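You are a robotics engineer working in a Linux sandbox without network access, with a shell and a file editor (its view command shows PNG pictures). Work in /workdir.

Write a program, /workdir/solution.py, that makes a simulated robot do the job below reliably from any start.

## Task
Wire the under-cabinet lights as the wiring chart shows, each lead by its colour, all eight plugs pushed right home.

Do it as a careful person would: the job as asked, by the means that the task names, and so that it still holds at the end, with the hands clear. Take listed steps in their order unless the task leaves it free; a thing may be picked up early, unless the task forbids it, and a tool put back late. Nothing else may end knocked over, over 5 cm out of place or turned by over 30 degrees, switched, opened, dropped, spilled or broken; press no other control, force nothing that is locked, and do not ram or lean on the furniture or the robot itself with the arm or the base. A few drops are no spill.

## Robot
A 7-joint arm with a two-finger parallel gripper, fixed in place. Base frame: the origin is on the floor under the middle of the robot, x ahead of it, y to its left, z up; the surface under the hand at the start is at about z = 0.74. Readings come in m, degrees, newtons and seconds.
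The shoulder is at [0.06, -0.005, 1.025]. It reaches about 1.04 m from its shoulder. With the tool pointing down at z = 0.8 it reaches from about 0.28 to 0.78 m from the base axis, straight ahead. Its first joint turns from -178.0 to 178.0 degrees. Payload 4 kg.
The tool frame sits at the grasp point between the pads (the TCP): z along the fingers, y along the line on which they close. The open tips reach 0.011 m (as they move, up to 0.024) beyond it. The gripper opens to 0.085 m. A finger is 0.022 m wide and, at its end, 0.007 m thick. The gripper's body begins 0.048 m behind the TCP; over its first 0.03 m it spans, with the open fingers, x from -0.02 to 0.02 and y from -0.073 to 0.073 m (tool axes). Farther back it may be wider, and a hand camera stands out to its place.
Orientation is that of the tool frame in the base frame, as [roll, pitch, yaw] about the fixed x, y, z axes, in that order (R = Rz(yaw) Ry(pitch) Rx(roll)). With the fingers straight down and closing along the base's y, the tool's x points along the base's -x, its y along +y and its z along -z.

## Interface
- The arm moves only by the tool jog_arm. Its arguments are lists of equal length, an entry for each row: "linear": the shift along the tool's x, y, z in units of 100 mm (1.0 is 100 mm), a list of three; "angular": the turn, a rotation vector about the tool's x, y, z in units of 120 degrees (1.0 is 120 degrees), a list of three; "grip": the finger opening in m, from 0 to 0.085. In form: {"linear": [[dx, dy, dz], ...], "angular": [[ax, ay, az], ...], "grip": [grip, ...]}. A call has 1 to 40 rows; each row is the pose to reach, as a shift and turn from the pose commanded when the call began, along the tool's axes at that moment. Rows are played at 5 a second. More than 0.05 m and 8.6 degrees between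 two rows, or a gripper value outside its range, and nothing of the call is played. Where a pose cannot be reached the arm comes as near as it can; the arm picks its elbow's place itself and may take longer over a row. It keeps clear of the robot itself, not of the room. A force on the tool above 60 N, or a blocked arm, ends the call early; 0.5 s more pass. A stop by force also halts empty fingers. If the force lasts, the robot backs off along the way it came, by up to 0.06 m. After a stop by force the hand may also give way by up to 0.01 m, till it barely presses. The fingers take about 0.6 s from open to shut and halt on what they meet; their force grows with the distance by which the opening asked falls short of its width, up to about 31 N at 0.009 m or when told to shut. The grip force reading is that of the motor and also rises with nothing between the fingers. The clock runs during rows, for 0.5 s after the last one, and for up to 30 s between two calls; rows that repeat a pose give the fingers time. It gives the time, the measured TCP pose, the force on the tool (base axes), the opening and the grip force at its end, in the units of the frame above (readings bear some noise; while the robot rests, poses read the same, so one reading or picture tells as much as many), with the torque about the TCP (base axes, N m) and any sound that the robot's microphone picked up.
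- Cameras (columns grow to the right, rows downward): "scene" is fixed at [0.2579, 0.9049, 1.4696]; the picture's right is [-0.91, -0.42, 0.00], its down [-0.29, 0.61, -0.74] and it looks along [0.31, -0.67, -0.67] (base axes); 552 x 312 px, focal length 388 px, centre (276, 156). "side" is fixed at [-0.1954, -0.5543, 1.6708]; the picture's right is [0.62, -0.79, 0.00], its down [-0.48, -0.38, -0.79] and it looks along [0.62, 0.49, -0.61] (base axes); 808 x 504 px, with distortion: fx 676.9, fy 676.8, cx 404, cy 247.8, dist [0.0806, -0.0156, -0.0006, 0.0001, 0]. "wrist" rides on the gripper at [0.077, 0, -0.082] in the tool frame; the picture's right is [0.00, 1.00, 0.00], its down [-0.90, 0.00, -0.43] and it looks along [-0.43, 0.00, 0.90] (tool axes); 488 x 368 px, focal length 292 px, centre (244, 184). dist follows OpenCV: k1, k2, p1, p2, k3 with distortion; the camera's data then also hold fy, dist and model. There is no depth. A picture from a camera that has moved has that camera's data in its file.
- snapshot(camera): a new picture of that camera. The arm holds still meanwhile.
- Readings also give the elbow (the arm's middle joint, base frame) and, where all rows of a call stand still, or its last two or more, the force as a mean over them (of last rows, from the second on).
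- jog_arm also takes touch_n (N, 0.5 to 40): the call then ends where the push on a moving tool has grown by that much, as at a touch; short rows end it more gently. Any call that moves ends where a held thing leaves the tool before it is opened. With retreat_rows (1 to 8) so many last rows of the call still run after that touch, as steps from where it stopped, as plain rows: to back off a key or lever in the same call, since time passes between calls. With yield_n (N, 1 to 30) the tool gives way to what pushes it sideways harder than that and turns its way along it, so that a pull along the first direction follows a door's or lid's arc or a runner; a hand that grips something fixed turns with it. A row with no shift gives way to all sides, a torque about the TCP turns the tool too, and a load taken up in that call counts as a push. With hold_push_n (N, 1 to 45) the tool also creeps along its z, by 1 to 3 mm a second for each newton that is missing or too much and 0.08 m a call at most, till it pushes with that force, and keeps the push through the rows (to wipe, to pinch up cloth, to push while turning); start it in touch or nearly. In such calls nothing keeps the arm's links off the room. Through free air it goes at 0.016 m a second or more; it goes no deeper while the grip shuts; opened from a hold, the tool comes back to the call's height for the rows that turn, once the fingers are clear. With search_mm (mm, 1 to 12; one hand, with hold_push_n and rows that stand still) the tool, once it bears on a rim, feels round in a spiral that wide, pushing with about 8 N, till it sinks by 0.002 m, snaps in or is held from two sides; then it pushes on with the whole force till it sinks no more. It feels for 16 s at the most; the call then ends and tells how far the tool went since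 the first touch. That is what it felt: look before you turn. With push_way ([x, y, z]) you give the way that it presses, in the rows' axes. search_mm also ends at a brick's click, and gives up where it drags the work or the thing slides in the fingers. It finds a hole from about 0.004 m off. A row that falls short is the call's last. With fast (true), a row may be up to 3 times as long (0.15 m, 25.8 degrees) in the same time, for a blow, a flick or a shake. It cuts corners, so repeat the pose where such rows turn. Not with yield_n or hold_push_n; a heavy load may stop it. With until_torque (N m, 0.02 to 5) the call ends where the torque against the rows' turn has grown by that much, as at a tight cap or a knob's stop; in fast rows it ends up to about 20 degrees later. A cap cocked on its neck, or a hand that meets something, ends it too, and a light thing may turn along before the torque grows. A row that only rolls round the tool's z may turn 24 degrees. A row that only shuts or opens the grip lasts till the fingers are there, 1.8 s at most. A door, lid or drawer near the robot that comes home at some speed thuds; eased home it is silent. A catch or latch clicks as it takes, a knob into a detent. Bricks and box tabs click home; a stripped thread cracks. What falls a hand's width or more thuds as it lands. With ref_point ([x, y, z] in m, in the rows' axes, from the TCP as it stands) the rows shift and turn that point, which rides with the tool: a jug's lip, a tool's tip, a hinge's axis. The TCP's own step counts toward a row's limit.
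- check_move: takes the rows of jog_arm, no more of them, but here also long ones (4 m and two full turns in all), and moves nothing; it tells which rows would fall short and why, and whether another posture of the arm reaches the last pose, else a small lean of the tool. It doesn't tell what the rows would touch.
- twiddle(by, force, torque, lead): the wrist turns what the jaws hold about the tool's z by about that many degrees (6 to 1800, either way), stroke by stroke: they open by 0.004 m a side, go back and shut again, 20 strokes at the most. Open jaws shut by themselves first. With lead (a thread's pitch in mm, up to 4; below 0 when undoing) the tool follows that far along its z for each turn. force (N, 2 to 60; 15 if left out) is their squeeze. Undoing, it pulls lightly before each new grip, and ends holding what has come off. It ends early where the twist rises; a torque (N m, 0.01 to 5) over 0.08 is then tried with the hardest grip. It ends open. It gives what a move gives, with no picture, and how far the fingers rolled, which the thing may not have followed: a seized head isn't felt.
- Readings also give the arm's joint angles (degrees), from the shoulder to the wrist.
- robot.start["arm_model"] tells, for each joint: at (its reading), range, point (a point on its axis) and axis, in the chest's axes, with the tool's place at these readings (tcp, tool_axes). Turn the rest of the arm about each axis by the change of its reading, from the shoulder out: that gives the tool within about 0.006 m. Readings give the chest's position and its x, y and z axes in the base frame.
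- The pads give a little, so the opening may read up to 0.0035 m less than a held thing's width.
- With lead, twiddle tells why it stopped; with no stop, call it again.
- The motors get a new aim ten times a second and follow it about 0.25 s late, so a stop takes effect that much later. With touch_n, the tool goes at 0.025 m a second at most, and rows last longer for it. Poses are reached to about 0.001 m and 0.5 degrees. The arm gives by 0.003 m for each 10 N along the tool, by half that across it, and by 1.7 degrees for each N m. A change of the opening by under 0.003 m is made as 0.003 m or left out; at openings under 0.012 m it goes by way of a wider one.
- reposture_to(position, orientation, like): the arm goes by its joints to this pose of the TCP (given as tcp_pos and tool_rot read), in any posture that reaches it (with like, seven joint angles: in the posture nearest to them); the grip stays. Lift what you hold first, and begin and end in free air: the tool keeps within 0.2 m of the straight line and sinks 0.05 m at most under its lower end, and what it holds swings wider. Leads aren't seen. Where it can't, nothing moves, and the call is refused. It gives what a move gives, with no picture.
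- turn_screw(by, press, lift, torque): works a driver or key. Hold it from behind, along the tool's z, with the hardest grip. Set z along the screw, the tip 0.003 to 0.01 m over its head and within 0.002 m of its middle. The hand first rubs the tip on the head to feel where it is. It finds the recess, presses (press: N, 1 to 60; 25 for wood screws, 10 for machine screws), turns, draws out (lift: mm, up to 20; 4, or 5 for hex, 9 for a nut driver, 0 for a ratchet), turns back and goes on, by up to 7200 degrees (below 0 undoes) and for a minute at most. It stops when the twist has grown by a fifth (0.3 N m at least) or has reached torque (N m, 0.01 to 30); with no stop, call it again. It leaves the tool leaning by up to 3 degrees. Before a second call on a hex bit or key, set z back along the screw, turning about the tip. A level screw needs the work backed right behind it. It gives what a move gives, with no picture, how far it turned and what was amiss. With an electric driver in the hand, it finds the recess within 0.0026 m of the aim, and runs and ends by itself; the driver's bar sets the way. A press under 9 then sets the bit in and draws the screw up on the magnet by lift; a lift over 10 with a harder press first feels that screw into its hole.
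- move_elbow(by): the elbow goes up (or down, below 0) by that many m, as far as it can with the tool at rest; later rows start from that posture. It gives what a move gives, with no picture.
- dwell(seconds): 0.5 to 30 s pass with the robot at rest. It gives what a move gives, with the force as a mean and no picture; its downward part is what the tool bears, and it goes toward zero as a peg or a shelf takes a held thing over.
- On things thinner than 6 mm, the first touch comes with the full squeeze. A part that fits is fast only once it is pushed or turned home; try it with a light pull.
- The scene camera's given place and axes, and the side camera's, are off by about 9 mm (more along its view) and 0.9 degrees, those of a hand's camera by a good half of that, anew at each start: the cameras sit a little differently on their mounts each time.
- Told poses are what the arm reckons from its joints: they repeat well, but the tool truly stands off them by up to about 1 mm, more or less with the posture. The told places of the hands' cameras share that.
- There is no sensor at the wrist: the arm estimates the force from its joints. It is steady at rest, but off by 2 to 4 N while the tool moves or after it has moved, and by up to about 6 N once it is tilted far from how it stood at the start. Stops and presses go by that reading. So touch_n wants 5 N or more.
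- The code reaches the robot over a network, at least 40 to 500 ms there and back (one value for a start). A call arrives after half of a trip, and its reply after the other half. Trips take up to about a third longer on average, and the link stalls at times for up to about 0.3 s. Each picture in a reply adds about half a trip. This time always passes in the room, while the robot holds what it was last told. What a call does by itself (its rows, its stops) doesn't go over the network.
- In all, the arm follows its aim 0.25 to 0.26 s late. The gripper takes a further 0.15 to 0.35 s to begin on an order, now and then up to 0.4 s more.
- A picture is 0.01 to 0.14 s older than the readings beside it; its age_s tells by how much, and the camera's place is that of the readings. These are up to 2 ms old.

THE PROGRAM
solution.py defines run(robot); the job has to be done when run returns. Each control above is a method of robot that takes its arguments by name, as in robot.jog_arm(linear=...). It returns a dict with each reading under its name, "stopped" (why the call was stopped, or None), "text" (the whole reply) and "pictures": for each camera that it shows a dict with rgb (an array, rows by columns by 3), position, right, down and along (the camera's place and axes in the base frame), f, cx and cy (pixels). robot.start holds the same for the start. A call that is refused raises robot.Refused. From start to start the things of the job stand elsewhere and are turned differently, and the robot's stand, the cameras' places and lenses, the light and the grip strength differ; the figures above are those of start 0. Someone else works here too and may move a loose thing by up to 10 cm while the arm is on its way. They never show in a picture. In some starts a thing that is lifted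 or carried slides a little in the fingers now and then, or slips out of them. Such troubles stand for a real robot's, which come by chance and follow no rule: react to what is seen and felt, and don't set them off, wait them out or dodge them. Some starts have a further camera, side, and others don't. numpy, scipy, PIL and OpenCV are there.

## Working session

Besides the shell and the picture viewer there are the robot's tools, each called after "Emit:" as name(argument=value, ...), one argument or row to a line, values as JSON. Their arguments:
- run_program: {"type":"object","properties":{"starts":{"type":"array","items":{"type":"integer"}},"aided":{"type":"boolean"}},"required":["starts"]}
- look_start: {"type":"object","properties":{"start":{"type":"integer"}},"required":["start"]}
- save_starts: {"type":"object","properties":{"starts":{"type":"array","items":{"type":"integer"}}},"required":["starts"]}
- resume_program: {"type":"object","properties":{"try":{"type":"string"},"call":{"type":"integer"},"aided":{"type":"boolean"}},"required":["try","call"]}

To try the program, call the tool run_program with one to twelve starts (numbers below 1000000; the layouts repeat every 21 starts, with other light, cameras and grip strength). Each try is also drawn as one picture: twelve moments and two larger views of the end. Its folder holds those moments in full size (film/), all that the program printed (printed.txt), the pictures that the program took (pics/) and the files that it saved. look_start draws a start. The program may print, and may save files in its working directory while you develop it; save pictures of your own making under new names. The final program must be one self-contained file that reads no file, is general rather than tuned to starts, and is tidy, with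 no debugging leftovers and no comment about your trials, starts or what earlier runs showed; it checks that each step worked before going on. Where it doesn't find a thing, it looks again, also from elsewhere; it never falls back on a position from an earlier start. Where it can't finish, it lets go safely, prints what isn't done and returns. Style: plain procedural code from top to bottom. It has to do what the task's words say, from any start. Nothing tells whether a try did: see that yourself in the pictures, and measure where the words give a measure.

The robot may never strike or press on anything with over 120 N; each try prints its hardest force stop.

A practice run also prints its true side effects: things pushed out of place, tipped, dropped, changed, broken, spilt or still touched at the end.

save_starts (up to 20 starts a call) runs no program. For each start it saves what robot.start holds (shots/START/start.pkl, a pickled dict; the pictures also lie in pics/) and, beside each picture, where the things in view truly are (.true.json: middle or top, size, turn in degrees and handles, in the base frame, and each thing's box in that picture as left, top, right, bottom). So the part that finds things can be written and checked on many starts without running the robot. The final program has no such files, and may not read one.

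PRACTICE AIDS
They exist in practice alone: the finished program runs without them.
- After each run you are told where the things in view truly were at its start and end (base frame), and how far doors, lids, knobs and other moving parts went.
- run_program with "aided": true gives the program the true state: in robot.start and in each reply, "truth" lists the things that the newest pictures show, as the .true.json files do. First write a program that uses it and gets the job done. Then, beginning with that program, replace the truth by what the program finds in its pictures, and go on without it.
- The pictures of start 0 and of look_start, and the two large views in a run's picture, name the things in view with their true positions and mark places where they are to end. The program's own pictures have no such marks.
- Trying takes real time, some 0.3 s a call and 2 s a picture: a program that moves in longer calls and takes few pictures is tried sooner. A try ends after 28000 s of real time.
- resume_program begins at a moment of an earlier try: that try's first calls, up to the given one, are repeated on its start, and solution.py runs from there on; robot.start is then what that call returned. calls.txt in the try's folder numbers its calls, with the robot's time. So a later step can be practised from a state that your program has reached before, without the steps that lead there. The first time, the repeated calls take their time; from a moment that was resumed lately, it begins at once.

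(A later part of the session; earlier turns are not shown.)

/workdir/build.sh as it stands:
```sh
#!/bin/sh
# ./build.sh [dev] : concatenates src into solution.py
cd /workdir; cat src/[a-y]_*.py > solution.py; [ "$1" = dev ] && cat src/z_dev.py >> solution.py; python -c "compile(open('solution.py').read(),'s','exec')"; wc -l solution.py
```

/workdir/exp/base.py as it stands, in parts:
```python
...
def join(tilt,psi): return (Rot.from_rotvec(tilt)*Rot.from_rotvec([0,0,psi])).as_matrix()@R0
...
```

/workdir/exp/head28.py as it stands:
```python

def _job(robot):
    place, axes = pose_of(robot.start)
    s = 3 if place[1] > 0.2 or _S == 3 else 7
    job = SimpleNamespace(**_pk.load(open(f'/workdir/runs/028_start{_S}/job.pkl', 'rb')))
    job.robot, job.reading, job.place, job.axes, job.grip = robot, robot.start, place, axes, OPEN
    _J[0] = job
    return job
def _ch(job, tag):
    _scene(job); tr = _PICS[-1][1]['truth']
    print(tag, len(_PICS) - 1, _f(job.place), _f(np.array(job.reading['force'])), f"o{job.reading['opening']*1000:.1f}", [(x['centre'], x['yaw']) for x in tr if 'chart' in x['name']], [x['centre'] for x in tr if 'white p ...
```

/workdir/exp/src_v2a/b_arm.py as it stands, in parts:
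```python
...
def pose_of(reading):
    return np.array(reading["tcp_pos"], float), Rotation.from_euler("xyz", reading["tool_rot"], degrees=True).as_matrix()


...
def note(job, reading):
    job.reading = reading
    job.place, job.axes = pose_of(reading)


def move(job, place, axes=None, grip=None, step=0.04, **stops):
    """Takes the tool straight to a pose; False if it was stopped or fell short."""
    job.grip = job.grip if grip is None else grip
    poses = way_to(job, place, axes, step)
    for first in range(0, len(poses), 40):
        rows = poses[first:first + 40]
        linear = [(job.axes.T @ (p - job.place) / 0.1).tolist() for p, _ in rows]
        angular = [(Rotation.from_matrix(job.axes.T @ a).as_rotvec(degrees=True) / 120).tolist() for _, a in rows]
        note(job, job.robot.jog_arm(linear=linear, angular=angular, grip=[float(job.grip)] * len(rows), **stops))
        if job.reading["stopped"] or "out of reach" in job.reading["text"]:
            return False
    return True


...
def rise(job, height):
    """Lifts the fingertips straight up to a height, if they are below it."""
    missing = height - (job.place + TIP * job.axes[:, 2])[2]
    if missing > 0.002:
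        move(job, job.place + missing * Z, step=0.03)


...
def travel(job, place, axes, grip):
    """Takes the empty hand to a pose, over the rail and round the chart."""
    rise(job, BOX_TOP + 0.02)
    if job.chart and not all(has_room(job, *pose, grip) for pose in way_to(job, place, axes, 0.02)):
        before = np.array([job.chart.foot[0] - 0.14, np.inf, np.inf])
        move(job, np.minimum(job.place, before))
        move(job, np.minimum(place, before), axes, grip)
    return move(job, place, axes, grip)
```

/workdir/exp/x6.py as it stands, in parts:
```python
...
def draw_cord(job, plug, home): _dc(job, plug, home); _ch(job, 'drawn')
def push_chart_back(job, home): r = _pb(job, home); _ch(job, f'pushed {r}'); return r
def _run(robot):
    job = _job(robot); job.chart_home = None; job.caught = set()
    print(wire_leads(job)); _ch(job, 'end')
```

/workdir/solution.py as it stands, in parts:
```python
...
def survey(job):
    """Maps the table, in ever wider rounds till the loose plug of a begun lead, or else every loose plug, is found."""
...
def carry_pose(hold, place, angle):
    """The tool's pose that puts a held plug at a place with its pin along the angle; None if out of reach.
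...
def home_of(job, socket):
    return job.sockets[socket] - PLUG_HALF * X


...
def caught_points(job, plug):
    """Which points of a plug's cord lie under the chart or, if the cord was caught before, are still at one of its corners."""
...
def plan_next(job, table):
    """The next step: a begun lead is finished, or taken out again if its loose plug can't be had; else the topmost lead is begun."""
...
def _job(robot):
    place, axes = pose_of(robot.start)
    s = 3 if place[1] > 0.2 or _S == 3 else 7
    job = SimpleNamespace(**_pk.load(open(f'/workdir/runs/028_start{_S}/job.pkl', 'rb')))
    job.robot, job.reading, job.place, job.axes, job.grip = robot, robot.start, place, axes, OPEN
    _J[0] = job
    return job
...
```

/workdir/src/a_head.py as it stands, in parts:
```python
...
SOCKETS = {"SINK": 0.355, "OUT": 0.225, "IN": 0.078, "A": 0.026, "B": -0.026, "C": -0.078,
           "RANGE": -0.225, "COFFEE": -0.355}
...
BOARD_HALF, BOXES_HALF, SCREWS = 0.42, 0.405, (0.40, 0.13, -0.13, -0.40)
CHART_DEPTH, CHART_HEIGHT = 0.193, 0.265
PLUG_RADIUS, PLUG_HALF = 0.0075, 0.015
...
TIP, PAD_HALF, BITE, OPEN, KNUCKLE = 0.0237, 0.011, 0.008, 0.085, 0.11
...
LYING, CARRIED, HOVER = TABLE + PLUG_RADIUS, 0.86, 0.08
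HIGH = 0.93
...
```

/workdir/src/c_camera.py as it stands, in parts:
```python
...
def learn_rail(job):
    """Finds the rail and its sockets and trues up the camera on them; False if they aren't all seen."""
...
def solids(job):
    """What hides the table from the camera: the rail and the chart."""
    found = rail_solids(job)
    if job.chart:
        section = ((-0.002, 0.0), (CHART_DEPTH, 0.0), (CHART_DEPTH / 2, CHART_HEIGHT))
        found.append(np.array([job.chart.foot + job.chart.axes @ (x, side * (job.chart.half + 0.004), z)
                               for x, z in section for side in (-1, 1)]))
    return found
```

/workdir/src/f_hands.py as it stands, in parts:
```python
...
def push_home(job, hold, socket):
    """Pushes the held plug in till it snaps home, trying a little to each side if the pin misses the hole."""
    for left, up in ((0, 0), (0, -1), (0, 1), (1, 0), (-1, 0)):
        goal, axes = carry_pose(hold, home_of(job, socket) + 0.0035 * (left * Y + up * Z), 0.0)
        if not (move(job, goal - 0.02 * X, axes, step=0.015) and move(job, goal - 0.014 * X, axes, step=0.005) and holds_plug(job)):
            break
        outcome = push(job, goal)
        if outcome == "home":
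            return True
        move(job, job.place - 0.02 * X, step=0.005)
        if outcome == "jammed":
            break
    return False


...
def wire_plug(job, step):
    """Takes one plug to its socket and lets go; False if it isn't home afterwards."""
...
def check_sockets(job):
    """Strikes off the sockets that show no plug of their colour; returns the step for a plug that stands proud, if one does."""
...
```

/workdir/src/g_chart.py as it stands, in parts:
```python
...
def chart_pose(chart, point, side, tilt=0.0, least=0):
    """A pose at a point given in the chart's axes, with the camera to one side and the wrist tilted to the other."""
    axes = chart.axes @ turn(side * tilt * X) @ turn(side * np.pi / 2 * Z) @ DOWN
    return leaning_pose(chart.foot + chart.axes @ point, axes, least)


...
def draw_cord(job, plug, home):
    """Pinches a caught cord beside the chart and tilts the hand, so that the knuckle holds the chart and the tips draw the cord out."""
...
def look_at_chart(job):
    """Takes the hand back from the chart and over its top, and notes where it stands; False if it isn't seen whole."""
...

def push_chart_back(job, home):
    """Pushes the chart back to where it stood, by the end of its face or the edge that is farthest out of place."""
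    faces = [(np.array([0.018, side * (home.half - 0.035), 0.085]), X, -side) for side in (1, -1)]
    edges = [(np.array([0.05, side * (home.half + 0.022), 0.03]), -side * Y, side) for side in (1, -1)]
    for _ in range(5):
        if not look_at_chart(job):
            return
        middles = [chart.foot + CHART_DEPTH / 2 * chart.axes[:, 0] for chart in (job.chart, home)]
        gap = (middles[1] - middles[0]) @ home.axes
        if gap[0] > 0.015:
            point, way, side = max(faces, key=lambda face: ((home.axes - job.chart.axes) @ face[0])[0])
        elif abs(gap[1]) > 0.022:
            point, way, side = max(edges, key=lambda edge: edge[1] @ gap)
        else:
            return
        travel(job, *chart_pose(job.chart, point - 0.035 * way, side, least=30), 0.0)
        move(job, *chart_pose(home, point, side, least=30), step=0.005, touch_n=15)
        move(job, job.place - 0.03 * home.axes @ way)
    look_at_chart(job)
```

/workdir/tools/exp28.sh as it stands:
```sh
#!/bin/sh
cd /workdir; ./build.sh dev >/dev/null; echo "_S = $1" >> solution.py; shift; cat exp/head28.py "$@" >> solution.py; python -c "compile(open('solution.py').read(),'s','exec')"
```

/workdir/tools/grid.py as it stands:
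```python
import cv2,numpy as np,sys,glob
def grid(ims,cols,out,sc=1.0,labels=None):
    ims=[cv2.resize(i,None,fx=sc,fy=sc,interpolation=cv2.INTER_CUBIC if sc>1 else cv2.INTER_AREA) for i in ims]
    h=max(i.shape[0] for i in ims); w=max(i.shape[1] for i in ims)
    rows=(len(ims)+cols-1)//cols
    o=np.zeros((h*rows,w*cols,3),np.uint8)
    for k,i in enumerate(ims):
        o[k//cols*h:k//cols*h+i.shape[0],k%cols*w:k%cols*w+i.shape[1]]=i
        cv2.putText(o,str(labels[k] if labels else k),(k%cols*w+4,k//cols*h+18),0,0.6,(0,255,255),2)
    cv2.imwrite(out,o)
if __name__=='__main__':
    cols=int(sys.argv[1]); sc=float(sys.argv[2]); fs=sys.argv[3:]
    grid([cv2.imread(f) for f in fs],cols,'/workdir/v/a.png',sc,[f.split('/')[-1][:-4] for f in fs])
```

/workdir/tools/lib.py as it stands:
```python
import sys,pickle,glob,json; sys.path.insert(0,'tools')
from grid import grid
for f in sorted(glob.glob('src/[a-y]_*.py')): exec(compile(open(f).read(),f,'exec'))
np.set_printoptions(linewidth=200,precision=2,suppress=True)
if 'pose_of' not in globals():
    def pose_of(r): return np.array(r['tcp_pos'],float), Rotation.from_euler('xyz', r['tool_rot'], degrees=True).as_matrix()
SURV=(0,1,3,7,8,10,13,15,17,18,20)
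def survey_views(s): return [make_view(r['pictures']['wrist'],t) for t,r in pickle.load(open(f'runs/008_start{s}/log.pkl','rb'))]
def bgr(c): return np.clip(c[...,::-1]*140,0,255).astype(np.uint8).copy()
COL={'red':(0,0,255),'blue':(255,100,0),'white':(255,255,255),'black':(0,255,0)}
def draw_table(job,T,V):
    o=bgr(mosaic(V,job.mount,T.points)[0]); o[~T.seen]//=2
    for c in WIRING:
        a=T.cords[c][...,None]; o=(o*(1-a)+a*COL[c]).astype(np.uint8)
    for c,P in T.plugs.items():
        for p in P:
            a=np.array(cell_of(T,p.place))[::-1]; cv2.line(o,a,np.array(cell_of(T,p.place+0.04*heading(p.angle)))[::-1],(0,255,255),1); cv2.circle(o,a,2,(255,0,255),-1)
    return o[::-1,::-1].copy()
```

```bash
cd /workdir && cp -r src exp/src_v2b && python - <<'E'
import re
def sub(path, old, new):
    s = open(path).read(); assert s.count(old) == 1, (path, old, s.count(old)); open(path, 'w').write(s.replace(old, new))
sub('src/a_head.py', 'CHART_DEPTH, CHART_HEIGHT = 0.193, 0.265', 'CHART_DEPTH, CHART_RIDGE, CHART_HEIGHT = 0.193, 0.153, 0.265')
sub('src/c_camera.py', '(CHART_DEPTH / 2, CHART_HEIGHT))', '(CHART_RIDGE, CHART_HEIGHT))')
sub('src/b_arm.py', '''        move(job, np.minimum(place, before), axes, grip)
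''', '''        move(job, np.clip(place, (-np.inf, -np.inf, CARRIED), before), axes, grip)
''')
sub('src/b_arm.py', '''    """Takes the tool straight to a pose; False if it was stopped or fell short."""''', '''    """Takes the tool straight to a pose; False if it was refused, was stopped or fell short."""''')
sub('src/b_arm.py', '''        note(job, job.robot.jog_arm(linear=linear, angular=angular, grip=[float(job.grip)] * len(rows), **stops))
''', '''        try:
            note(job, job.robot.jog_arm(linear=linear, angular=angular, grip=[float(job.grip)] * len(rows), **stops))
        except job.robot.Refused:
            return False
''')
sub('src/f_hands.py', '''        goal, axes = carry_pose(hold, home_of(job, socket) + 0.0035 * (left * Y + up * Z), 0.0)
''', '''        goal = centre + 0.0035 * (left * Y + up * Z)
''')
sub('src/f_hands.py', '''    for left, up in ((0, 0), (0, -1), (0, 1), (1, 0), (-1, 0)):
''', '''    centre, axes = carry_pose(hold, home_of(job, socket), 0.0)
    for left, up in ((0, 0), (0, -1), (0, 1), (1, 0), (-1, 0)):
''')
s = open('src/g_chart.py').read()
s = s[:s.index('def push_chart_back')] + '''def chart_shift(job):
    """The way from the middle of the chart to where it stood at first, in the chart's axes there."""
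    now, home = (chart.foot + CHART_DEPTH / 2 * chart.axes[:, 0] for chart in (job.chart, job.chart_home))
    return (home - now) @ job.chart_home.axes


def push_chart_back(job):
    """Pushes the chart back to where it stood, each time by the end of its face that is farthest out of place."""
    home = job.chart_home
    for _ in range(5):
        if not look_at_chart(job) or chart_shift(job)[0] < 0.012:
            return
        side = 1 if (job.chart.axes[:, 0] @ home.axes)[1] > 0 else -1
        point = np.array([0.034, side * (home.half - 0.035), 0.085])
        travel(job, *chart_pose(job.chart, point - 0.045 * X, -side, least=30), 0.0)
        move(job, *chart_pose(home, point, -side, least=30), step=0.005, touch_n=15)
        move(job, job.place - 0.03 * home.axes[:, 0])


def free_cord(job, table):
    """Draws a caught cord one stroke out from under the chart and puts the chart back; False if no cord is caught."""
    plug = next((plugs[0] for plugs in table.plugs.values() if plugs and caught_points(job, plugs[0]).any()), None)
    if plug:
        job.caught.append(plug.colour)
        job.chart_home = job.chart_home or job.chart
        draw_cord(job, plug, job.chart_home)
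        push_chart_back(job)
    return plug is not None
'''
open('src/g_chart.py', 'w').write(s)
open('src/h_run.py', 'w').write('''

# ---------------------------------------------------------------- the job

def wire_leads(job):
    """Works plug by plug, looking anew before each, till all are seen to be home; False if it gives up."""
    while len(job.failures) < 12 and len(job.caught) < 7:
        if len(job.home) < len(SOCKETS):
            table = survey(job)
            step = plan_next(job, table)
            if not step and free_cord(job, table):
                continue
        else:
            step = check_sockets(job)
            if not step and len(job.home) == len(SOCKETS):
                return True
        done = step is not None and wire_plug(job, step)
        if not done or step.plug.seat:
            job.failures.append((step.plug.colour, step.plug.place) if step else (None, None))
    return False


def run(robot):
    place, axes = pose_of(robot.start)
    job = SimpleNamespace(robot=robot, reading=robot.start, place=place, axes=axes, grip=OPEN,
                          chart=None, chart_home=None, caught=[], home=[], failures=[], spot=None)
    if not learn_rail(job):
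        print("Not done: the rail's sockets weren't found, so nothing was plugged in.")
        return
    finished = wire_leads(job)
    rise(job, HIGH)
    missing = ", ".join(name for name in SOCKETS if name not in job.home)
    if finished:
        print("All eight plugs are home.")
    else:
        print(f"Not done: no plug is home in {missing}." if missing else "Not done: a plug doesn't look to be right home.")
    if job.chart_home and np.linalg.norm(chart_shift(job)) > 0.05:
        print("Not done: the chart isn't back where it stood.")
''')
E
sed -i 's/def push_chart_back(job, home): r = _pb(job, home)/def push_chart_back(job): r = _pb(job)/; s/job.caught = set()/job.caught = []/' exp/x6.py
cat tools/t10.py; tools/exp28.sh 7 exp/x6.py; tail -12 solution.py | cut -c1-150
```

```text
import sys; sys.path.insert(0,'tools')
from lib import *
# first surveys of the logged runs: chart fit and how near the cords come to it
for r in sys.argv[1:]:
    job=SimpleNamespace(**pickle.load(open(f'{r}/job.pkl','rb'))); old=job.chart; job.chart=None; job.caught=set(); job.home=[]
    log=open(f'{r}/log.txt').read().split('< survey')[0].split('< measure_rail')[-1]
    idx=[int(l.split()[-1]) for l in log.split('\n') if ' pic ' in l and l.startswith('  #')]
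    L=pickle.load(open(f'{r}/log.pkl','rb')); V=[make_view(L[i][1]['pictures']['wrist'],L[i][0]) for i in idx]
    for n in sorted({3,6,len(V)}): T=map_table(job,V[:n])
    trace_leads(job,T); c=job.chart; out=[]
    for col,P in T.plugs.items():
        if P and len(P[0].cord):
            l=(P[0].cord-c.foot)@c.axes; d=np.maximum(-l[:,0],abs(l[:,1])-c.half).min()
            if d<0.04: out.append(f'{col} {d*1000:.0f} {caught_points(job,P[0]).any()}')
    print(r[5:],int(r.split('start')[1])%21,len(V),[len(P) for P in T.plugs.values()],c.foot[:2].round(3).tolist(),round(c.half,3),round(np.degrees(angle_of(c.axes[:,0])),1),'old',old.foot[:2].round(3).tolist(),round(old.half,3),out)
    job.robot, job.reading, job.place, job.axes, job.grip = robot, robot.start, place, axes, OPEN
    _J[0] = job
    return job
def _ch(job, tag):
    _scene(job); tr = _PICS[-1][1]['truth']
    print(tag, len(_PICS) - 1, _f(job.place), _f(np.array(job.reading['force'])), f"o{job.reading['opening']*1000:.1f}", [(x['centre'], x['yaw']) for 
_dc, _pb = draw_cord, push_chart_back
def draw_cord(job, plug, home): _dc(job, plug, home); _ch(job, 'drawn')
def push_chart_back(job): r = _pb(job); _ch(job, f'pushed {r}'); return r
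def _run(robot):
    job = _job(robot); job.chart_home = None; job.caught = []
    print(wire_leads(job)); _ch(job, 'end')
```

Emit:
resume_program(
  try="028_start7",
  call=218,
  aided=true,
)

```text
start 7: the program ran to its end; ended at 611 s after 157 calls; force stops 0; side effects: none; picture: runs/035_start7/film.png
truly, at the start (base frame, m): black lead middle [0.609, 0.365, 0.743]; black plug middle [0.635, 0.556, 0.747], turned -103.0 degrees; black plug middle [0.583, 0.174, 0.747], turned -128.0 degrees; red lead middle [0.61, 0.155, 0.743]; red plug middle [0.631, 0.407, 0.747], turned -145.0 degrees; red plug middle [0.589, -0.097, 0.747], turned 140.0 degrees; blue lead middle [0.679, 0.373, 0.743]; blue plug middle [0.75, 0.657, 0.747], turned 98.0 degrees; blue plug middle [0.587, 0.097, 0.748], turned -116.0 degrees; white lead middle [0.736, 0.219, 0.745]; white plug middle [0.679, 0.472, 0.748], turned -82.0 degrees; white plug middle [0.781, -0.035, 0.747], turned 162.0 degrees
truly, at the end (base frame, m): black lead middle [0.357, 0.459, 0.756]; black plug middle [0.455, 0.525, 0.774], turned -176.0 degrees; black plug middle [0.454, 0.378, 0.773], turned -175.0 degrees; red lead middle [0.335, 0.211, 0.755]; red plug middle [0.455, 0.326, 0.774], turned 5.0 degrees; red plug middle [0.455, 0.075, 0.774], turned -90.0 degrees; blue lead middle [0.334, 0.47, 0.751]; blue plug middle [0.454, 0.274, 0.773], turned -2.0 degrees; blue plug middle [0.454, 0.655, 0.773], turned -114.0 degrees; white lead middle [0.334, 0.086, 0.759]; white plug middle [0.455, -0.055, 0.773], turned 15.0 degrees; white plug middle [0.455, 0.222, 0.774], turned -116.0 degrees
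drawn 6 (0.6491,0.1022,0.8508) (0.3,-0.2,0.5) o28.3 [([0.718, 0.37, 0.873], -71.0)] [[0.603, 0.385, 0.747], [0.721, -0.08, 0.747]]
pushed None 9 (0.4633,0.3322,1.133) (1,-0.9,-0.4) o84.7 [] [[0.602, 0.381, 0.747], [0.741, -0.054, 0.747]]
drawn 16 (0.6484,0.1008,0.8494) (1.1,0.3,-0.1) o28.3 [([0.819, 0.373, 0.873], -89.0)] [[0.601, 0.35, 0.747], [0.716, -0.1, 0.747]]
pushed None 19 (0.5591,0.3719,1.133) (0.4,-0.8,-0.6) o85.1 [([0.826, 0.372, 0.873], -90.0)] [[0.601, 0.35, 0.747], [0.716, -0.1, 0.747]]
True
end 38 (0.4582,0.0116,0.8948) (1.1,-1,0.3) o85.1 [] [[0.455, -0.055, 0.773], [0.455, 0.222, 0.774]]
[] real 258s
```

```bash
cd /workdir && grep "< chart\|> push_chart" runs/035_start7/log.txt | cut -c1-120; tools/exp28.sh 3 exp/x6.py
```

```text
> push_chart_back 
< chart True {foot=(0.6287,0.3321,0.74) half=0.204} yaw 18.4
< chart True {foot=(0.7313,0.3921,0.74) half=0.214} yaw -0.9
> push_chart_back 
< chart True {foot=(0.7243,0.3711,0.74) half=0.213} yaw 1.4
< chart True {foot=(0.7309,0.3721,0.74) half=0.214} yaw 0.3
< chart False {foot=(0.7314,0.3701,0.74) half=0.210} yaw -0.1
```

Emit:
resume_program(
  try="028_start3",
  call=212,
  aided=true,
)

```text
start 3: the program ran to its end; ended at 616 s after 159 calls; force stops 0; side effects: none; picture: runs/036_start3/film.png
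truly, at the start (base frame, m): black lead middle [0.739, 0.285, 0.743]; black plug middle [0.785, 0.472, 0.747], turned -116.0 degrees; black plug middle [0.693, 0.097, 0.747], turned 139.0 degrees; red lead middle [0.615, 0.131, 0.743]; red plug middle [0.617, 0.384, 0.747], turned -120.0 degrees; red plug middle [0.613, -0.121, 0.747], turned -126.0 degrees; blue lead middle [0.78, 0.195, 0.744]; blue plug middle [0.844, 0.479, 0.747], turned -98.0 degrees; blue plug middle [0.716, -0.086, 0.747], turned -145.0 degrees; white lead middle [0.765, 0.032, 0.745]; white plug middle [0.69, 0.283, 0.747], turned -87.0 degrees; white plug middle [0.817, -0.221, 0.747], turned -72.0 degrees
truly, at the end (base frame, m): black lead middle [0.407, 0.308, 0.757]; black plug middle [0.505, 0.375, 0.775], turned 169.0 degrees; black plug middle [0.504, 0.228, 0.775], turned -12.0 degrees; red lead middle [0.384, 0.06, 0.754]; red plug middle [0.505, 0.176, 0.774], turned 90.0 degrees; red plug middle [0.503, -0.075, 0.774], turned -90.0 degrees; blue lead middle [0.383, 0.312, 0.755]; blue plug middle [0.504, 0.505, 0.774], turned -90.0 degrees; blue plug middle [0.504, 0.124, 0.774], turned -10.0 degrees; white lead middle [0.395, -0.06, 0.769]; white plug middle [0.504, 0.072, 0.774], turned -103.0 degrees; white plug middle [0.504, -0.205, 0.775], turned -90.0 degrees
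drawn 6 (0.6987,-0.1514,0.8505) (1.4,0.3,-0.5) o28.0 [([0.783, 0.109, 0.873], -77.0)] [[0.654, 0.2, 0.747], [0.722, -0.269, 0.75]]
pushed None 9 (0.526,0.0817,1.133) (0.3,-1,-0.4) o85.3 [] [[0.653, 0.2, 0.747], [0.751, -0.244, 0.749]]
drawn 16 (0.6975,-0.1517,0.8496) (1.5,0.3,-1) o27.5 [([0.801, 0.112, 0.873], -71.0)] [[0.655, 0.167, 0.747], [0.775, -0.262, 0.747]]
pushed None 19 (0.5473,0.0772,1.133) (0.4,-0.2,-1.5) o85.3 [] [[0.655, 0.167, 0.747], [0.775, -0.262, 0.747]]
True
end 38 (0.4742,-0.1406,0.889) (-0.5,0.1,-1.9) o85.3 [] [[0.504, 0.072, 0.774], [0.504, -0.205, 0.775]]
[] real 285s
```

```bash
cd /workdir && grep "< chart\|> push_chart" runs/036_start3/log.txt | cut -c1-120; ./build.sh dev; sed -i 's/job.caught=set()/job.caught=[]/' tools/t10.py; python tools/t10.py runs/020_* runs/028_* 2>&1 | cut -c1-200
```

```text
> push_chart_back 
< chart True {foot=(0.691,0.0821,0.74) half=0.209} yaw 13.3
< chart True {foot=(0.7995,0.1341,0.74) half=0.208} yaw -7.1
> push_chart_back 
< chart True {foot=(0.7122,0.0771,0.74) half=0.207} yaw 18.6
< chart True {foot=(0.8161,0.1321,0.74) half=0.214} yaw -0.4
< chart False {foot=(0.8158,0.1281,0.74) half=0.206} yaw -0.2
1118 solution.py
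020_start42 0 6 [2, 2, 2, 2] [0.798, 0.11] 0.211 0.9 old [0.799, 0.11] 0.211 ['blue 29 False', 'white 34 False']
020_start44 2 6 [2, 2, 2, 2] [0.737, 0.247] 0.205 0.0 old [0.737, 0.249] 0.205 ['white 22 False']
020_start46 4 6 [2, 2, 2, 2] [0.752, 0.312] 0.21 -1.7 old [0.752, 0.312] 0.21 []
020_start47 5 6 [2, 2, 2, 2] [0.759, 0.115] 0.205 1.4 old [0.759, 0.115] 0.205 ['white 35 False']
020_start48 6 6 [2, 2, 2, 2] [0.754, 0.27] 0.205 -1.4 old [0.754, 0.27] 0.205 []
020_start50 8 6 [2, 2, 2, 2] [0.752, 0.347] 0.21 4.0 old [0.752, 0.345] 0.21 []
020_start51 9 6 [2, 2, 2, 2] [0.749, 0.2] 0.21 1.0 old [0.75, 0.2] 0.212 ['white 30 False']
020_start53 11 6 [2, 2, 2, 2] [0.755, 0.154] 0.209 -2.5 old [0.755, 0.154] 0.209 []
028_start3 3 6 [2, 2, 2, 2] [0.808, 0.109] 0.21 -4.5 old [0.809, 0.11] 0.21 ['blue 21 False', 'white -20 True']
028_start7 7 6 [2, 2, 2, 2] [0.738, 0.373] 0.211 0.4 old [0.737, 0.373] 0.211 ['blue 6 False', 'white -21 True']
```

View /workdir/runs/036_start3/film.png

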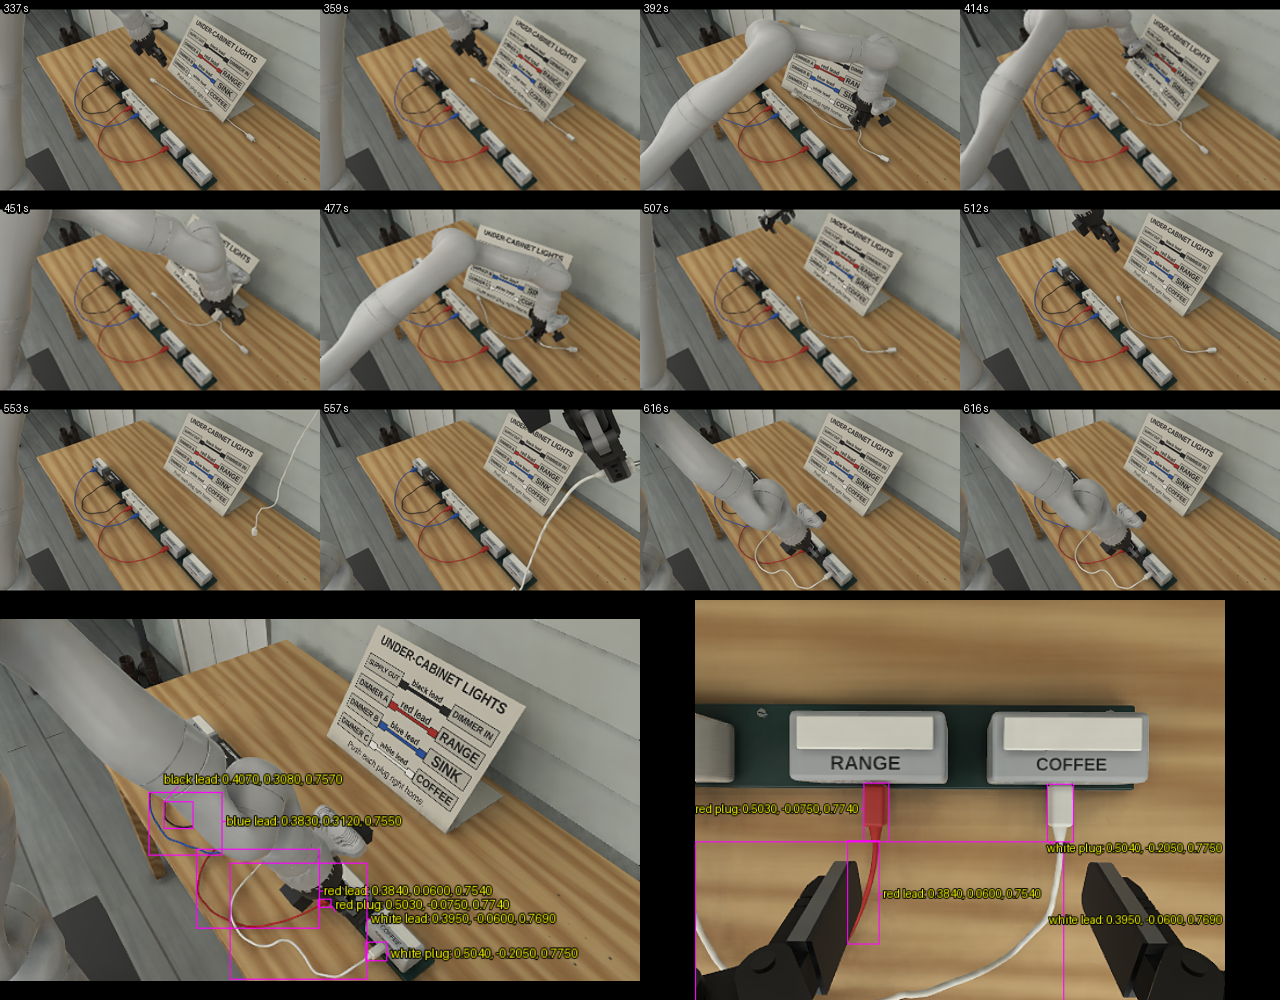

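```bash
cd /workdir; grep -c "head28\|_job(" solution.py
```

```text
0
```

Emit:
run_program(
  starts=[45,49,52,54,56,57,58,59,60,61,62,43],
)

```text
start 45: the program ran to its end; ended at 680 s after 423 calls; force stops 0; side effects: none; picture: runs/037_start45/film.png
truly, at the start (base frame, m): black lead middle [0.739, 0.285, 0.743]; black plug middle [0.785, 0.472, 0.747], turned -116.0 degrees; black plug middle [0.693, 0.097, 0.747], turned 139.0 degrees; red lead middle [0.615, 0.131, 0.743]; red plug middle [0.617, 0.384, 0.747], turned -120.0 degrees; red plug middle [0.613, -0.121, 0.747], turned -126.0 degrees; blue lead middle [0.78, 0.195, 0.744]; blue plug middle [0.844, 0.479, 0.747], turned -98.0 degrees; blue plug middle [0.716, -0.086, 0.747], turned -145.0 degrees; white lead middle [0.765, 0.032, 0.745]; white plug middle [0.69, 0.283, 0.747], turned -87.0 degrees; white plug middle [0.817, -0.221, 0.747], turned -72.0 degrees
truly, at the end (base frame, m): black lead middle [0.407, 0.307, 0.756]; black plug middle [0.505, 0.375, 0.774], turned -177.0 degrees; black plug middle [0.505, 0.228, 0.774], turned -92.0 degrees; red lead middle [0.384, 0.06, 0.755]; red plug middle [0.504, -0.075, 0.774], turned 90.0 degrees; red plug middle [0.504, 0.176, 0.774], turned 92.0 degrees; blue lead middle [0.384, 0.317, 0.754]; blue plug middle [0.505, 0.505, 0.774], turned 26.0 degrees; blue plug middle [0.504, 0.124, 0.774], turned -7.0 degrees; white lead middle [0.397, -0.059, 0.758]; white plug middle [0.505, 0.072, 0.774], turned 97.0 degrees; white plug middle [0.504, -0.205, 0.775], turned -5.0 degrees
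All eight plugs are home.
['black'] real 707s

start 49: the program ran to its end; ended at 618 s after 361 calls; force stops 0; side effects: none; picture: runs/037_start49/film.png
truly, at the start (base frame, m): black lead middle [0.609, 0.365, 0.743]; black plug middle [0.635, 0.556, 0.747], turned -103.0 degrees; black plug middle [0.583, 0.174, 0.747], turned -128.0 degrees; red lead middle [0.61, 0.155, 0.743]; red plug middle [0.631, 0.407, 0.747], turned -145.0 degrees; red plug middle [0.589, -0.097, 0.747], turned 140.0 degrees; blue lead middle [0.679, 0.373, 0.743]; blue plug middle [0.75, 0.657, 0.747], turned 98.0 degrees; blue plug middle [0.587, 0.097, 0.748], turned -116.0 degrees; white lead middle [0.736, 0.219, 0.745]; white plug middle [0.679, 0.472, 0.748], turned -82.0 degrees; white plug middle [0.781, -0.035, 0.747], turned 162.0 degrees
truly, at the end (base frame, m): black lead middle [0.356, 0.459, 0.758]; black plug middle [0.454, 0.378, 0.775], turned 178.0 degrees; black plug middle [0.454, 0.525, 0.774], turned 13.0 degrees; red lead middle [0.335, 0.209, 0.753]; red plug middle [0.455, 0.326, 0.774], turned -5.0 degrees; red plug middle [0.455, 0.075, 0.774], turned -45.0 degrees; blue lead middle [0.334, 0.472, 0.754]; blue plug middle [0.454, 0.274, 0.774], turned 90.0 degrees; blue plug middle [0.455, 0.655, 0.774], turned -89.0 degrees; white lead middle [0.333, 0.088, 0.76]; white plug middle [0.454, -0.055, 0.775], turned -170.0 degrees; white plug middle [0.455, 0.222, 0.774], turned -40.0 degrees
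All eight plugs are home.
[] real 598s

start 52: the program ran to its end; ended at 484 s after 288 calls; force stops 0; side effects: none; picture: runs/037_start52/film.png
truly, at the start (base frame, m): black lead middle [0.656, 0.307, 0.744]; black plug middle [0.709, 0.492, 0.747], turned 156.0 degrees; black plug middle [0.602, 0.122, 0.748], turned -107.0 degrees; red lead middle [0.616, 0.22, 0.743]; red plug middle [0.63, 0.472, 0.747], turned -103.0 degrees; red plug middle [0.603, -0.032, 0.747], turned -114.0 degrees; blue lead middle [0.726, 0.311, 0.743]; blue plug middle [0.773, 0.6, 0.747], turned -95.0 degrees; blue plug middle [0.678, 0.023, 0.747], turned -125.0 degrees; white lead middle [0.568, 0.041, 0.743]; white plug middle [0.562, 0.304, 0.747], turned -84.0 degrees; white plug middle [0.574, -0.222, 0.747], turned -79.0 degrees
truly, at the end (base frame, m): black lead middle [0.357, 0.408, 0.757]; black plug middle [0.455, 0.475, 0.774], turned 149.0 degrees; black plug middle [0.455, 0.328, 0.774], turned -172.0 degrees; red lead middle [0.335, 0.159, 0.754]; red plug middle [0.455, 0.025, 0.774], turned 11.0 degrees; red plug middle [0.455, 0.276, 0.774], turned -179.0 degrees; blue lead middle [0.334, 0.413, 0.753]; blue plug middle [0.455, 0.605, 0.774], turned -90.0 degrees; blue plug middle [0.455, 0.224, 0.773], turned -176.0 degrees; white lead middle [0.332, 0.034, 0.754]; white plug middle [0.455, 0.172, 0.773], turned -90.0 degrees; white plug middle [0.455, -0.105, 0.774], turned -128.0 degrees
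All eight plugs are home.
[] real 486s

start 54: the program ran to its end; ended at 507 s after 273 calls; force stops 0; side effects: none; picture: runs/037_start54/film.png
truly, at the start (base frame, m): black lead middle [0.639, 0.35, 0.743]; black plug middle [0.63, 0.542, 0.747], turned -62.0 degrees; black plug middle [0.648, 0.157, 0.747], turned -94.0 degrees; red lead middle [0.6, 0.084, 0.743]; red plug middle [0.571, 0.335, 0.747], turned -112.0 degrees; red plug middle [0.63, -0.167, 0.747], turned -119.0 degrees; blue lead middle [0.686, 0.34, 0.743]; blue plug middle [0.697, 0.633, 0.747], turned -94.0 degrees; blue plug middle [0.673, 0.048, 0.748], turned -94.0 degrees; white lead middle [0.677, 0.121, 0.743]; white plug middle [0.673, 0.384, 0.747], turned 54.0 degrees; white plug middle [0.676, -0.142, 0.747], turned 91.0 degrees
truly, at the end (base frame, m): black lead middle [0.356, 0.408, 0.758]; black plug middle [0.455, 0.475, 0.774], turned 176.0 degrees; black plug middle [0.454, 0.328, 0.774], turned 4.0 degrees; red lead middle [0.335, 0.156, 0.753]; red plug middle [0.455, 0.276, 0.774], turned -136.0 degrees; red plug middle [0.454, 0.025, 0.774], turned 89.0 degrees; blue lead middle [0.335, 0.419, 0.753]; blue plug middle [0.455, 0.224, 0.774], turned -168.0 degrees; blue plug middle [0.455, 0.605, 0.774], turned 128.0 degrees; white lead middle [0.332, 0.043, 0.758]; white plug middle [0.455, 0.172, 0.774], turned 174.0 degrees; white plug middle [0.454, -0.105, 0.775], turned -90.0 degrees
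All eight plugs are home.
[] real 497s

start 56: the program ran to its end; ended at 590 s after 375 calls; force stops 0; side effects: none; picture: runs/037_start56/film.png
truly, at the start (base frame, m): black lead middle [0.618, 0.373, 0.744]; black plug middle [0.617, 0.564, 0.747], turned 10.0 degrees; black plug middle [0.667, 0.189, 0.75], turned -176.0 degrees; red lead middle [0.617, 0.186, 0.744]; red plug middle [0.628, 0.438, 0.747], turned -119.0 degrees; red plug middle [0.597, -0.064, 0.747], turned -111.0 degrees; blue lead middle [0.667, 0.323, 0.743]; blue plug middle [0.654, 0.616, 0.747], turned -84.0 degrees; blue plug middle [0.68, 0.031, 0.747], turned -152.0 degrees; white lead middle [0.604, 0.114, 0.743]; white plug middle [0.562, 0.372, 0.747], turned -82.0 degrees; white plug middle [0.646, -0.144, 0.747], turned -85.0 degrees; wiring chart middle [0.863, 0.168, 0.873], turned -89.0 degrees
truly, at the end (base frame, m): black lead middle [0.356, 0.408, 0.757]; black plug middle [0.455, 0.475, 0.774], turned -1.0 degrees; black plug middle [0.455, 0.328, 0.774], turned 108.0 degrees; red lead middle [0.335, 0.155, 0.753]; red plug middle [0.455, 0.276, 0.774], turned -17.0 degrees; red plug middle [0.455, 0.025, 0.774], turned 155.0 degrees; blue lead middle [0.333, 0.411, 0.754]; blue plug middle [0.455, 0.605, 0.774], turned -90.0 degrees; blue plug middle [0.454, 0.224, 0.773], turned 169.0 degrees; white lead middle [0.331, 0.034, 0.755]; white plug middle [0.455, 0.172, 0.774], turned -90.0 degrees; white plug middle [0.454, -0.105, 0.773], turned -173.0 degrees
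All eight plugs are home.
['black', 'black', 'blue'] real 599s

start 57: the program ran to its end; ended at 465 s after 274 calls; force stops 0; side effects: none; picture: runs/037_start57/film.png
truly, at the start (base frame, m): black lead middle [0.658, 0.283, 0.743]; black plug middle [0.68, 0.475, 0.747], turned -104.0 degrees; black plug middle [0.636, 0.092, 0.747], turned -132.0 degrees; red lead middle [0.624, -0.052, 0.743]; red plug middle [0.628, 0.2, 0.747], turned -125.0 degrees; red plug middle [0.62, -0.305, 0.747], turned -134.0 degrees; blue lead middle [0.72, 0.254, 0.743]; blue plug middle [0.698, 0.545, 0.747], turned -86.0 degrees; blue plug middle [0.74, -0.037, 0.747], turned -99.0 degrees; white lead middle [0.752, 0.113, 0.743]; white plug middle [0.753, 0.376, 0.747], turned 88.0 degrees; white plug middle [0.75, -0.15, 0.747], turned 95.0 degrees
truly, at the end (base frame, m): black lead middle [0.406, 0.308, 0.757]; black plug middle [0.505, 0.375, 0.774], turned -100.0 degrees; black plug middle [0.504, 0.228, 0.774], turned -23.0 degrees; red lead middle [0.384, 0.06, 0.755]; red plug middle [0.504, 0.176, 0.774], turned 135.0 degrees; red plug middle [0.504, -0.075, 0.774], turned -90.0 degrees; blue lead middle [0.384, 0.312, 0.755]; blue plug middle [0.505, 0.505, 0.774], turned -90.0 degrees; blue plug middle [0.504, 0.124, 0.774], turned -13.0 degrees; white lead middle [0.381, -0.066, 0.757]; white plug middle [0.504, 0.072, 0.775], turned -90.0 degrees; white plug middle [0.504, -0.205, 0.774], turned -4.0 degrees
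All eight plugs are home.
[] real 463s

start 58: the program ran to its end; ended at 528 s after 302 calls; force stops 0; side effects: none; picture: runs/037_start58/film.png
truly, at the start (base frame, m): black lead middle [0.593, 0.338, 0.743]; black plug middle [0.584, 0.531, 0.747], turned -92.0 degrees; black plug middle [0.602, 0.146, 0.747], turned -117.0 degrees; red lead middle [0.625, 0.176, 0.743]; red plug middle [0.617, 0.429, 0.747], turned -117.0 degrees; red plug middle [0.633, -0.077, 0.747], turned -124.0 degrees; blue lead middle [0.723, 0.221, 0.743]; blue plug middle [0.674, 0.509, 0.747], turned -74.0 degrees; blue plug middle [0.76, -0.068, 0.747], turned -112.0 degrees; white lead middle [0.686, 0.174, 0.744]; white plug middle [0.711, 0.435, 0.747], turned -106.0 degrees; white plug middle [0.67, -0.088, 0.747], turned -95.0 degrees
truly, at the end (base frame, m): black lead middle [0.356, 0.408, 0.757]; black plug middle [0.455, 0.475, 0.774], turned 19.0 degrees; black plug middle [0.454, 0.328, 0.774], turned 49.0 degrees; red lead middle [0.334, 0.16, 0.754]; red plug middle [0.455, 0.025, 0.774], turned 90.0 degrees; red plug middle [0.454, 0.276, 0.773], turned 175.0 degrees; blue lead middle [0.333, 0.412, 0.754]; blue plug middle [0.455, 0.605, 0.774], turned -90.0 degrees; blue plug middle [0.455, 0.224, 0.774], turned 164.0 degrees; white lead middle [0.332, 0.036, 0.754]; white plug middle [0.454, 0.172, 0.775], turned 180.0 degrees; white plug middle [0.454, -0.105, 0.773], turned 178.0 degrees
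All eight plugs are home.
['blue'] real 534s

start 59: the program ran to its end; ended at 517 s after 298 calls; force stops 0; side effects: none; picture: runs/037_start59/film.png
truly, at the start (base frame, m): black lead middle [0.597, 0.26, 0.744]; black plug middle [0.603, 0.453, 0.747], turned 128.0 degrees; black plug middle [0.564, 0.071, 0.748], turned -100.0 degrees; red lead middle [0.615, 0.029, 0.743]; red plug middle [0.573, 0.278, 0.747], turned -163.0 degrees; red plug middle [0.657, -0.22, 0.747], turned 114.0 degrees; blue lead middle [0.635, 0.251, 0.743]; blue plug middle [0.651, 0.543, 0.747], turned -69.0 degrees; blue plug middle [0.61, -0.04, 0.748], turned -99.0 degrees; white lead middle [0.716, 0.053, 0.743]; white plug middle [0.707, 0.315, 0.747], turned -84.0 degrees; white plug middle [0.725, -0.21, 0.747], turned -90.0 degrees
truly, at the end (base frame, m): black lead middle [0.357, 0.308, 0.757]; black plug middle [0.455, 0.228, 0.774], turned -159.0 degrees; black plug middle [0.454, 0.375, 0.775], turned 18.0 degrees; red lead middle [0.334, 0.06, 0.756]; red plug middle [0.455, 0.176, 0.774], turned 89.0 degrees; red plug middle [0.455, -0.075, 0.774], turned -90.0 degrees; blue lead middle [0.334, 0.313, 0.754]; blue plug middle [0.455, 0.505, 0.774], turned -90.0 degrees; blue plug middle [0.454, 0.124, 0.774], turned -10.0 degrees; white lead middle [0.332, -0.056, 0.759]; white plug middle [0.454, 0.072, 0.774], turned -160.0 degrees; white plug middle [0.454, -0.205, 0.775], turned -90.0 degrees
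All eight plugs are home.
[] real 489s

start 60: the program ran to its end; ended at 409 s after 273 calls; force stops 0; side effects: none; picture: runs/037_start60/film.png
truly, at the start (base frame, m): black lead middle [0.704, 0.299, 0.745]; black plug middle [0.753, 0.485, 0.747], turned 180.0 degrees; black plug middle [0.654, 0.114, 0.747], turned -124.0 degrees; red lead middle [0.623, 0.247, 0.749]; red plug middle [0.612, 0.493, 0.747], turned -78.0 degrees; red plug middle [0.625, 0.002, 0.749], turned -100.0 degrees; blue lead middle [0.702, 0.365, 0.743]; blue plug middle [0.69, 0.656, 0.747], turned -71.0 degrees; blue plug middle [0.72, 0.073, 0.747], turned -137.0 degrees; white lead middle [0.644, 0.044, 0.743]; white plug middle [0.639, 0.302, 0.747], turned -122.0 degrees; white plug middle [0.67, -0.214, 0.747], turned -94.0 degrees
truly, at the end (base frame, m): black lead middle [0.407, 0.409, 0.757]; black plug middle [0.505, 0.475, 0.774], turned -81.0 degrees; black plug middle [0.504, 0.328, 0.774], turned 11.0 degrees; red lead middle [0.384, 0.16, 0.755]; red plug middle [0.504, 0.025, 0.774], turned 90.0 degrees; red plug middle [0.505, 0.276, 0.774], turned 160.0 degrees; blue lead middle [0.383, 0.413, 0.754]; blue plug middle [0.504, 0.605, 0.774], turned -90.0 degrees; blue plug middle [0.503, 0.224, 0.774], turned 114.0 degrees; white lead middle [0.382, 0.037, 0.755]; white plug middle [0.505, 0.172, 0.774], turned 79.0 degrees; white plug middle [0.505, -0.105, 0.774], turned 164.0 degrees
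All eight plugs are home.
[] real 427s

start 61: the program ran to its end; ended at 523 s after 317 calls; force stops 0; side effects: none; picture: runs/037_start61/film.png
truly, at the start (base frame, m): black lead middle [0.627, 0.421, 0.743]; black plug middle [0.604, 0.612, 0.747], turned -94.0 degrees; black plug middle [0.649, 0.229, 0.747], turned -121.0 degrees; red lead middle [0.603, 0.115, 0.743]; red plug middle [0.57, 0.366, 0.747], turned -112.0 degrees; red plug middle [0.635, -0.135, 0.747], turned -118.0 degrees; blue lead middle [0.722, 0.324, 0.743]; blue plug middle [0.763, 0.612, 0.747], turned -127.0 degrees; blue plug middle [0.656, 0.044, 0.748], turned -116.0 degrees; white lead middle [0.681, 0.15, 0.743]; white plug middle [0.679, 0.412, 0.747], turned -108.0 degrees; white plug middle [0.683, -0.112, 0.747], turned -95.0 degrees; wiring chart middle [0.846, 0.178, 0.873], turned -95.0 degrees
truly, at the end (base frame, m): black lead middle [0.356, 0.408, 0.756]; black plug middle [0.455, 0.475, 0.774], turned 22.0 degrees; black plug middle [0.454, 0.328, 0.774], turned -139.0 degrees; red lead middle [0.335, 0.155, 0.753]; red plug middle [0.455, 0.276, 0.774], turned 59.0 degrees; red plug middle [0.454, 0.025, 0.774], turned 146.0 degrees; blue lead middle [0.334, 0.414, 0.752]; blue plug middle [0.455, 0.605, 0.774], turned -8.0 degrees; blue plug middle [0.455, 0.224, 0.774], turned -175.0 degrees; white lead middle [0.332, 0.044, 0.757]; white plug middle [0.454, -0.105, 0.775], turned 90.0 degrees; white plug middle [0.455, 0.172, 0.774], turned -12.0 degrees
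All eight plugs are home.
['black'] real 530s

start 62: the program ran to its end; ended at 98 s after 45 calls; force stops 0; side effects: none; picture: runs/037_start62/film.png
truly, at the start (base frame, m): black lead middle [0.649, 0.178, 0.744]; black plug middle [0.638, 0.37, 0.747], turned -15.0 degrees; black plug middle [0.661, -0.014, 0.749], turned -177.0 degrees; red lead middle [0.673, -0.028, 0.743]; red plug middle [0.692, 0.224, 0.747], turned -118.0 degrees; red plug middle [0.654, -0.279, 0.747], turned -141.0 degrees; blue lead middle [0.73, 0.192, 0.743]; blue plug middle [0.732, 0.485, 0.747], turned -87.0 degrees; blue plug middle [0.727, -0.101, 0.747], turned -116.0 degrees; white lead middle [0.653, 0.071, 0.744]; white plug middle [0.681, 0.332, 0.747], turned -180.0 degrees; white plug middle [0.632, -0.191, 0.747], turned -85.0 degrees
truly, at the end (base frame, m): black lead middle [0.649, 0.178, 0.744]; black plug middle [0.638, 0.37, 0.747], turned -15.0 degrees; black plug middle [0.661, -0.014, 0.749], turned -177.0 degrees; red lead middle [0.673, -0.028, 0.743]; red plug middle [0.692, 0.224, 0.747], turned -118.0 degrees; red plug middle [0.654, -0.279, 0.747], turned -141.0 degrees; blue lead middle [0.73, 0.192, 0.743]; blue plug middle [0.732, 0.485, 0.747], turned -87.0 degrees; blue plug middle [0.727, -0.101, 0.747], turned -116.0 degrees; white lead middle [0.653, 0.071, 0.744]; white plug middle [0.681, 0.332, 0.747], turned -180.0 degrees; white plug middle [0.632, -0.191, 0.747], turned -85.0 degrees; wiring chart middle [0.892, 0.209, 0.873], turned -92.0 degrees
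Not done: the rail's sockets weren't found, so nothing was plugged in.

start 43: the program ran to its end; ended at 478 s after 273 calls; force stops 0; side effects: none; picture: runs/037_start43/film.png
truly, at the start (base frame, m): black lead middle [0.626, 0.31, 0.744]; black plug middle [0.612, 0.497, 0.747], turned -89.0 degrees; black plug middle [0.555, 0.146, 0.748], turned -135.0 degrees; red lead middle [0.617, 0.149, 0.743]; red plug middle [0.575, 0.398, 0.747], turned 114.0 degrees; red plug middle [0.66, -0.099, 0.747], turned -101.0 degrees; blue lead middle [0.636, 0.294, 0.744]; blue plug middle [0.654, 0.585, 0.747], turned -29.0 degrees; blue plug middle [0.58, 0.008, 0.747], turned -123.0 degrees; white lead middle [0.716, 0.12, 0.743]; white plug middle [0.697, 0.382, 0.747], turned -82.0 degrees; white plug middle [0.734, -0.143, 0.747], turned -88.0 degrees
truly, at the end (base frame, m): black lead middle [0.357, 0.408, 0.757]; black plug middle [0.454, 0.328, 0.774], turned -158.0 degrees; black plug middle [0.454, 0.475, 0.775], turned 15.0 degrees; red lead middle [0.334, 0.161, 0.758]; red plug middle [0.454, 0.025, 0.775], turned 90.0 degrees; red plug middle [0.455, 0.276, 0.774], turned 39.0 degrees; blue lead middle [0.335, 0.41, 0.753]; blue plug middle [0.455, 0.224, 0.774], turned -90.0 degrees; blue plug middle [0.454, 0.605, 0.774], turned -1.0 degrees; white lead middle [0.332, 0.037, 0.754]; white plug middle [0.455, 0.172, 0.774], turned -16.0 degrees; white plug middle [0.453, -0.105, 0.774], turned 13.0 degrees
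All eight plugs are home.
[] real 469s
```

```bash
cd /workdir; grep -v "^  #" runs/037_start62/log.txt | cut -c1-600; cat tools/show.py; cat tools/lib.py; python tools/show.py runs/037_start62/log.pkl 3 0.9 0 1 2 3 4 5 6 7 8
```

```text
< find_board [0.530 0.152]
< measure_rail [(0,0,0.0061,-0.0019,0.0145,0.003) {SINK:(0.527,0.501,0.7755) OUT:(0.5269,0.371,0.7755) IN:(0.5268,0.224,0.7755) A:(0.5268,0.172,0.7755) B:(0.5268,0.12,0.7755) C:(0.5268,0.068,0.7755) RANGE:(0.5267,-0.079,0.7755) COFFEE:(0.5266,-0.209,0.7755)} (0,0,0,0,0,0,0,0)]
< measure_rail [(0,0,0.0066,-0.0022,0.0141,0.0034) {SINK:(0.5271,0.5011,0.7755) OUT:(0.5269,0.3711,0.7755) IN:(0.5267,0.2241,0.7755) A:(0.5267,0.1721,0.7755) B:(0.5266,0.1201,0.7755) C:(0.5265,0.0681,0.7755) RANGE:(0.5263,-0.0789,0.7755) COFFEE:(0.5262,-0.2089,0.7755)} (0,0,0,0,0,0,0,0)]
< measure_rail [(-0.0029,-0.0049,0.0072,-0.0002,0.0148,0.0036) {SINK:(0.5321,0.5039,0.7755) OUT:(0.5321,0.3739,0.7755) IN:(0.532,0.2269,0.7755) A:(0.532,0.1749,0.7755) B:(0.532,0.1229,0.7755) C:(0.532,0.0709,0.7755) RANGE:(0.5319,-0.0761,0.7755) COFFEE:(0.5319,-0.2061,0.7755)} (0,0,0,0,0,0,0,0)]
import sys,pickle; sys.path.insert(0,'tools')
from grid import *
L=pickle.load(open(sys.argv[1],'rb')); idx=[int(i) for i in sys.argv[4:]] or range(len(L))
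grid([list(L[i][1]['pictures'].values())[0]['rgb'][:,:,::-1].copy() for i in idx],int(sys.argv[2]),'v/a.png',float(sys.argv[3]),list(idx))
import sys,pickle,glob,json; sys.path.insert(0,'tools')
from grid import grid
for f in sorted(glob.glob('src/[a-y]_*.py')): exec(compile(open(f).read(),f,'exec'))
np.set_printoptions(linewidth=200,precision=2,suppress=True)
if 'pose_of' not in globals():
    def pose_of(r): return np.array(r['tcp_pos'],float), Rotation.from_euler('xyz', r['tool_rot'], degrees=True).as_matrix()
SURV=(0,1,3,7,8,10,13,15,17,18,20)
def survey_views(s): return [make_view(r['pictures']['wrist'],t) for t,r in pickle.load(open(f'runs/008_start{s}/log.pkl','rb'))]
def bgr(c): return np.clip(c[...,::-1]*140,0,255).astype(np.uint8).copy()
COL={'red':(0,0,255),'blue':(255,100,0),'white':(255,255,255),'black':(0,255,0)}
def draw_table(job,T,V):
    o=bgr(mosaic(V,job.mount,T.points)[0]); o[~T.seen]//=2
    for c in WIRING:
        a=T.cords[c][...,None]; o=(o*(1-a)+a*COL[c]).astype(np.uint8)
    for c,P in T.plugs.items():
        for p in P:
            a=np.array(cell_of(T,p.place))[::-1]; cv2.line(o,a,np.array(cell_of(T,p.place+0.04*heading(p.angle)))[::-1],(0,255,255),1); cv2.circle(o,a,2,(255,0,255),-1)
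    return o[::-1,::-1].copy()
```

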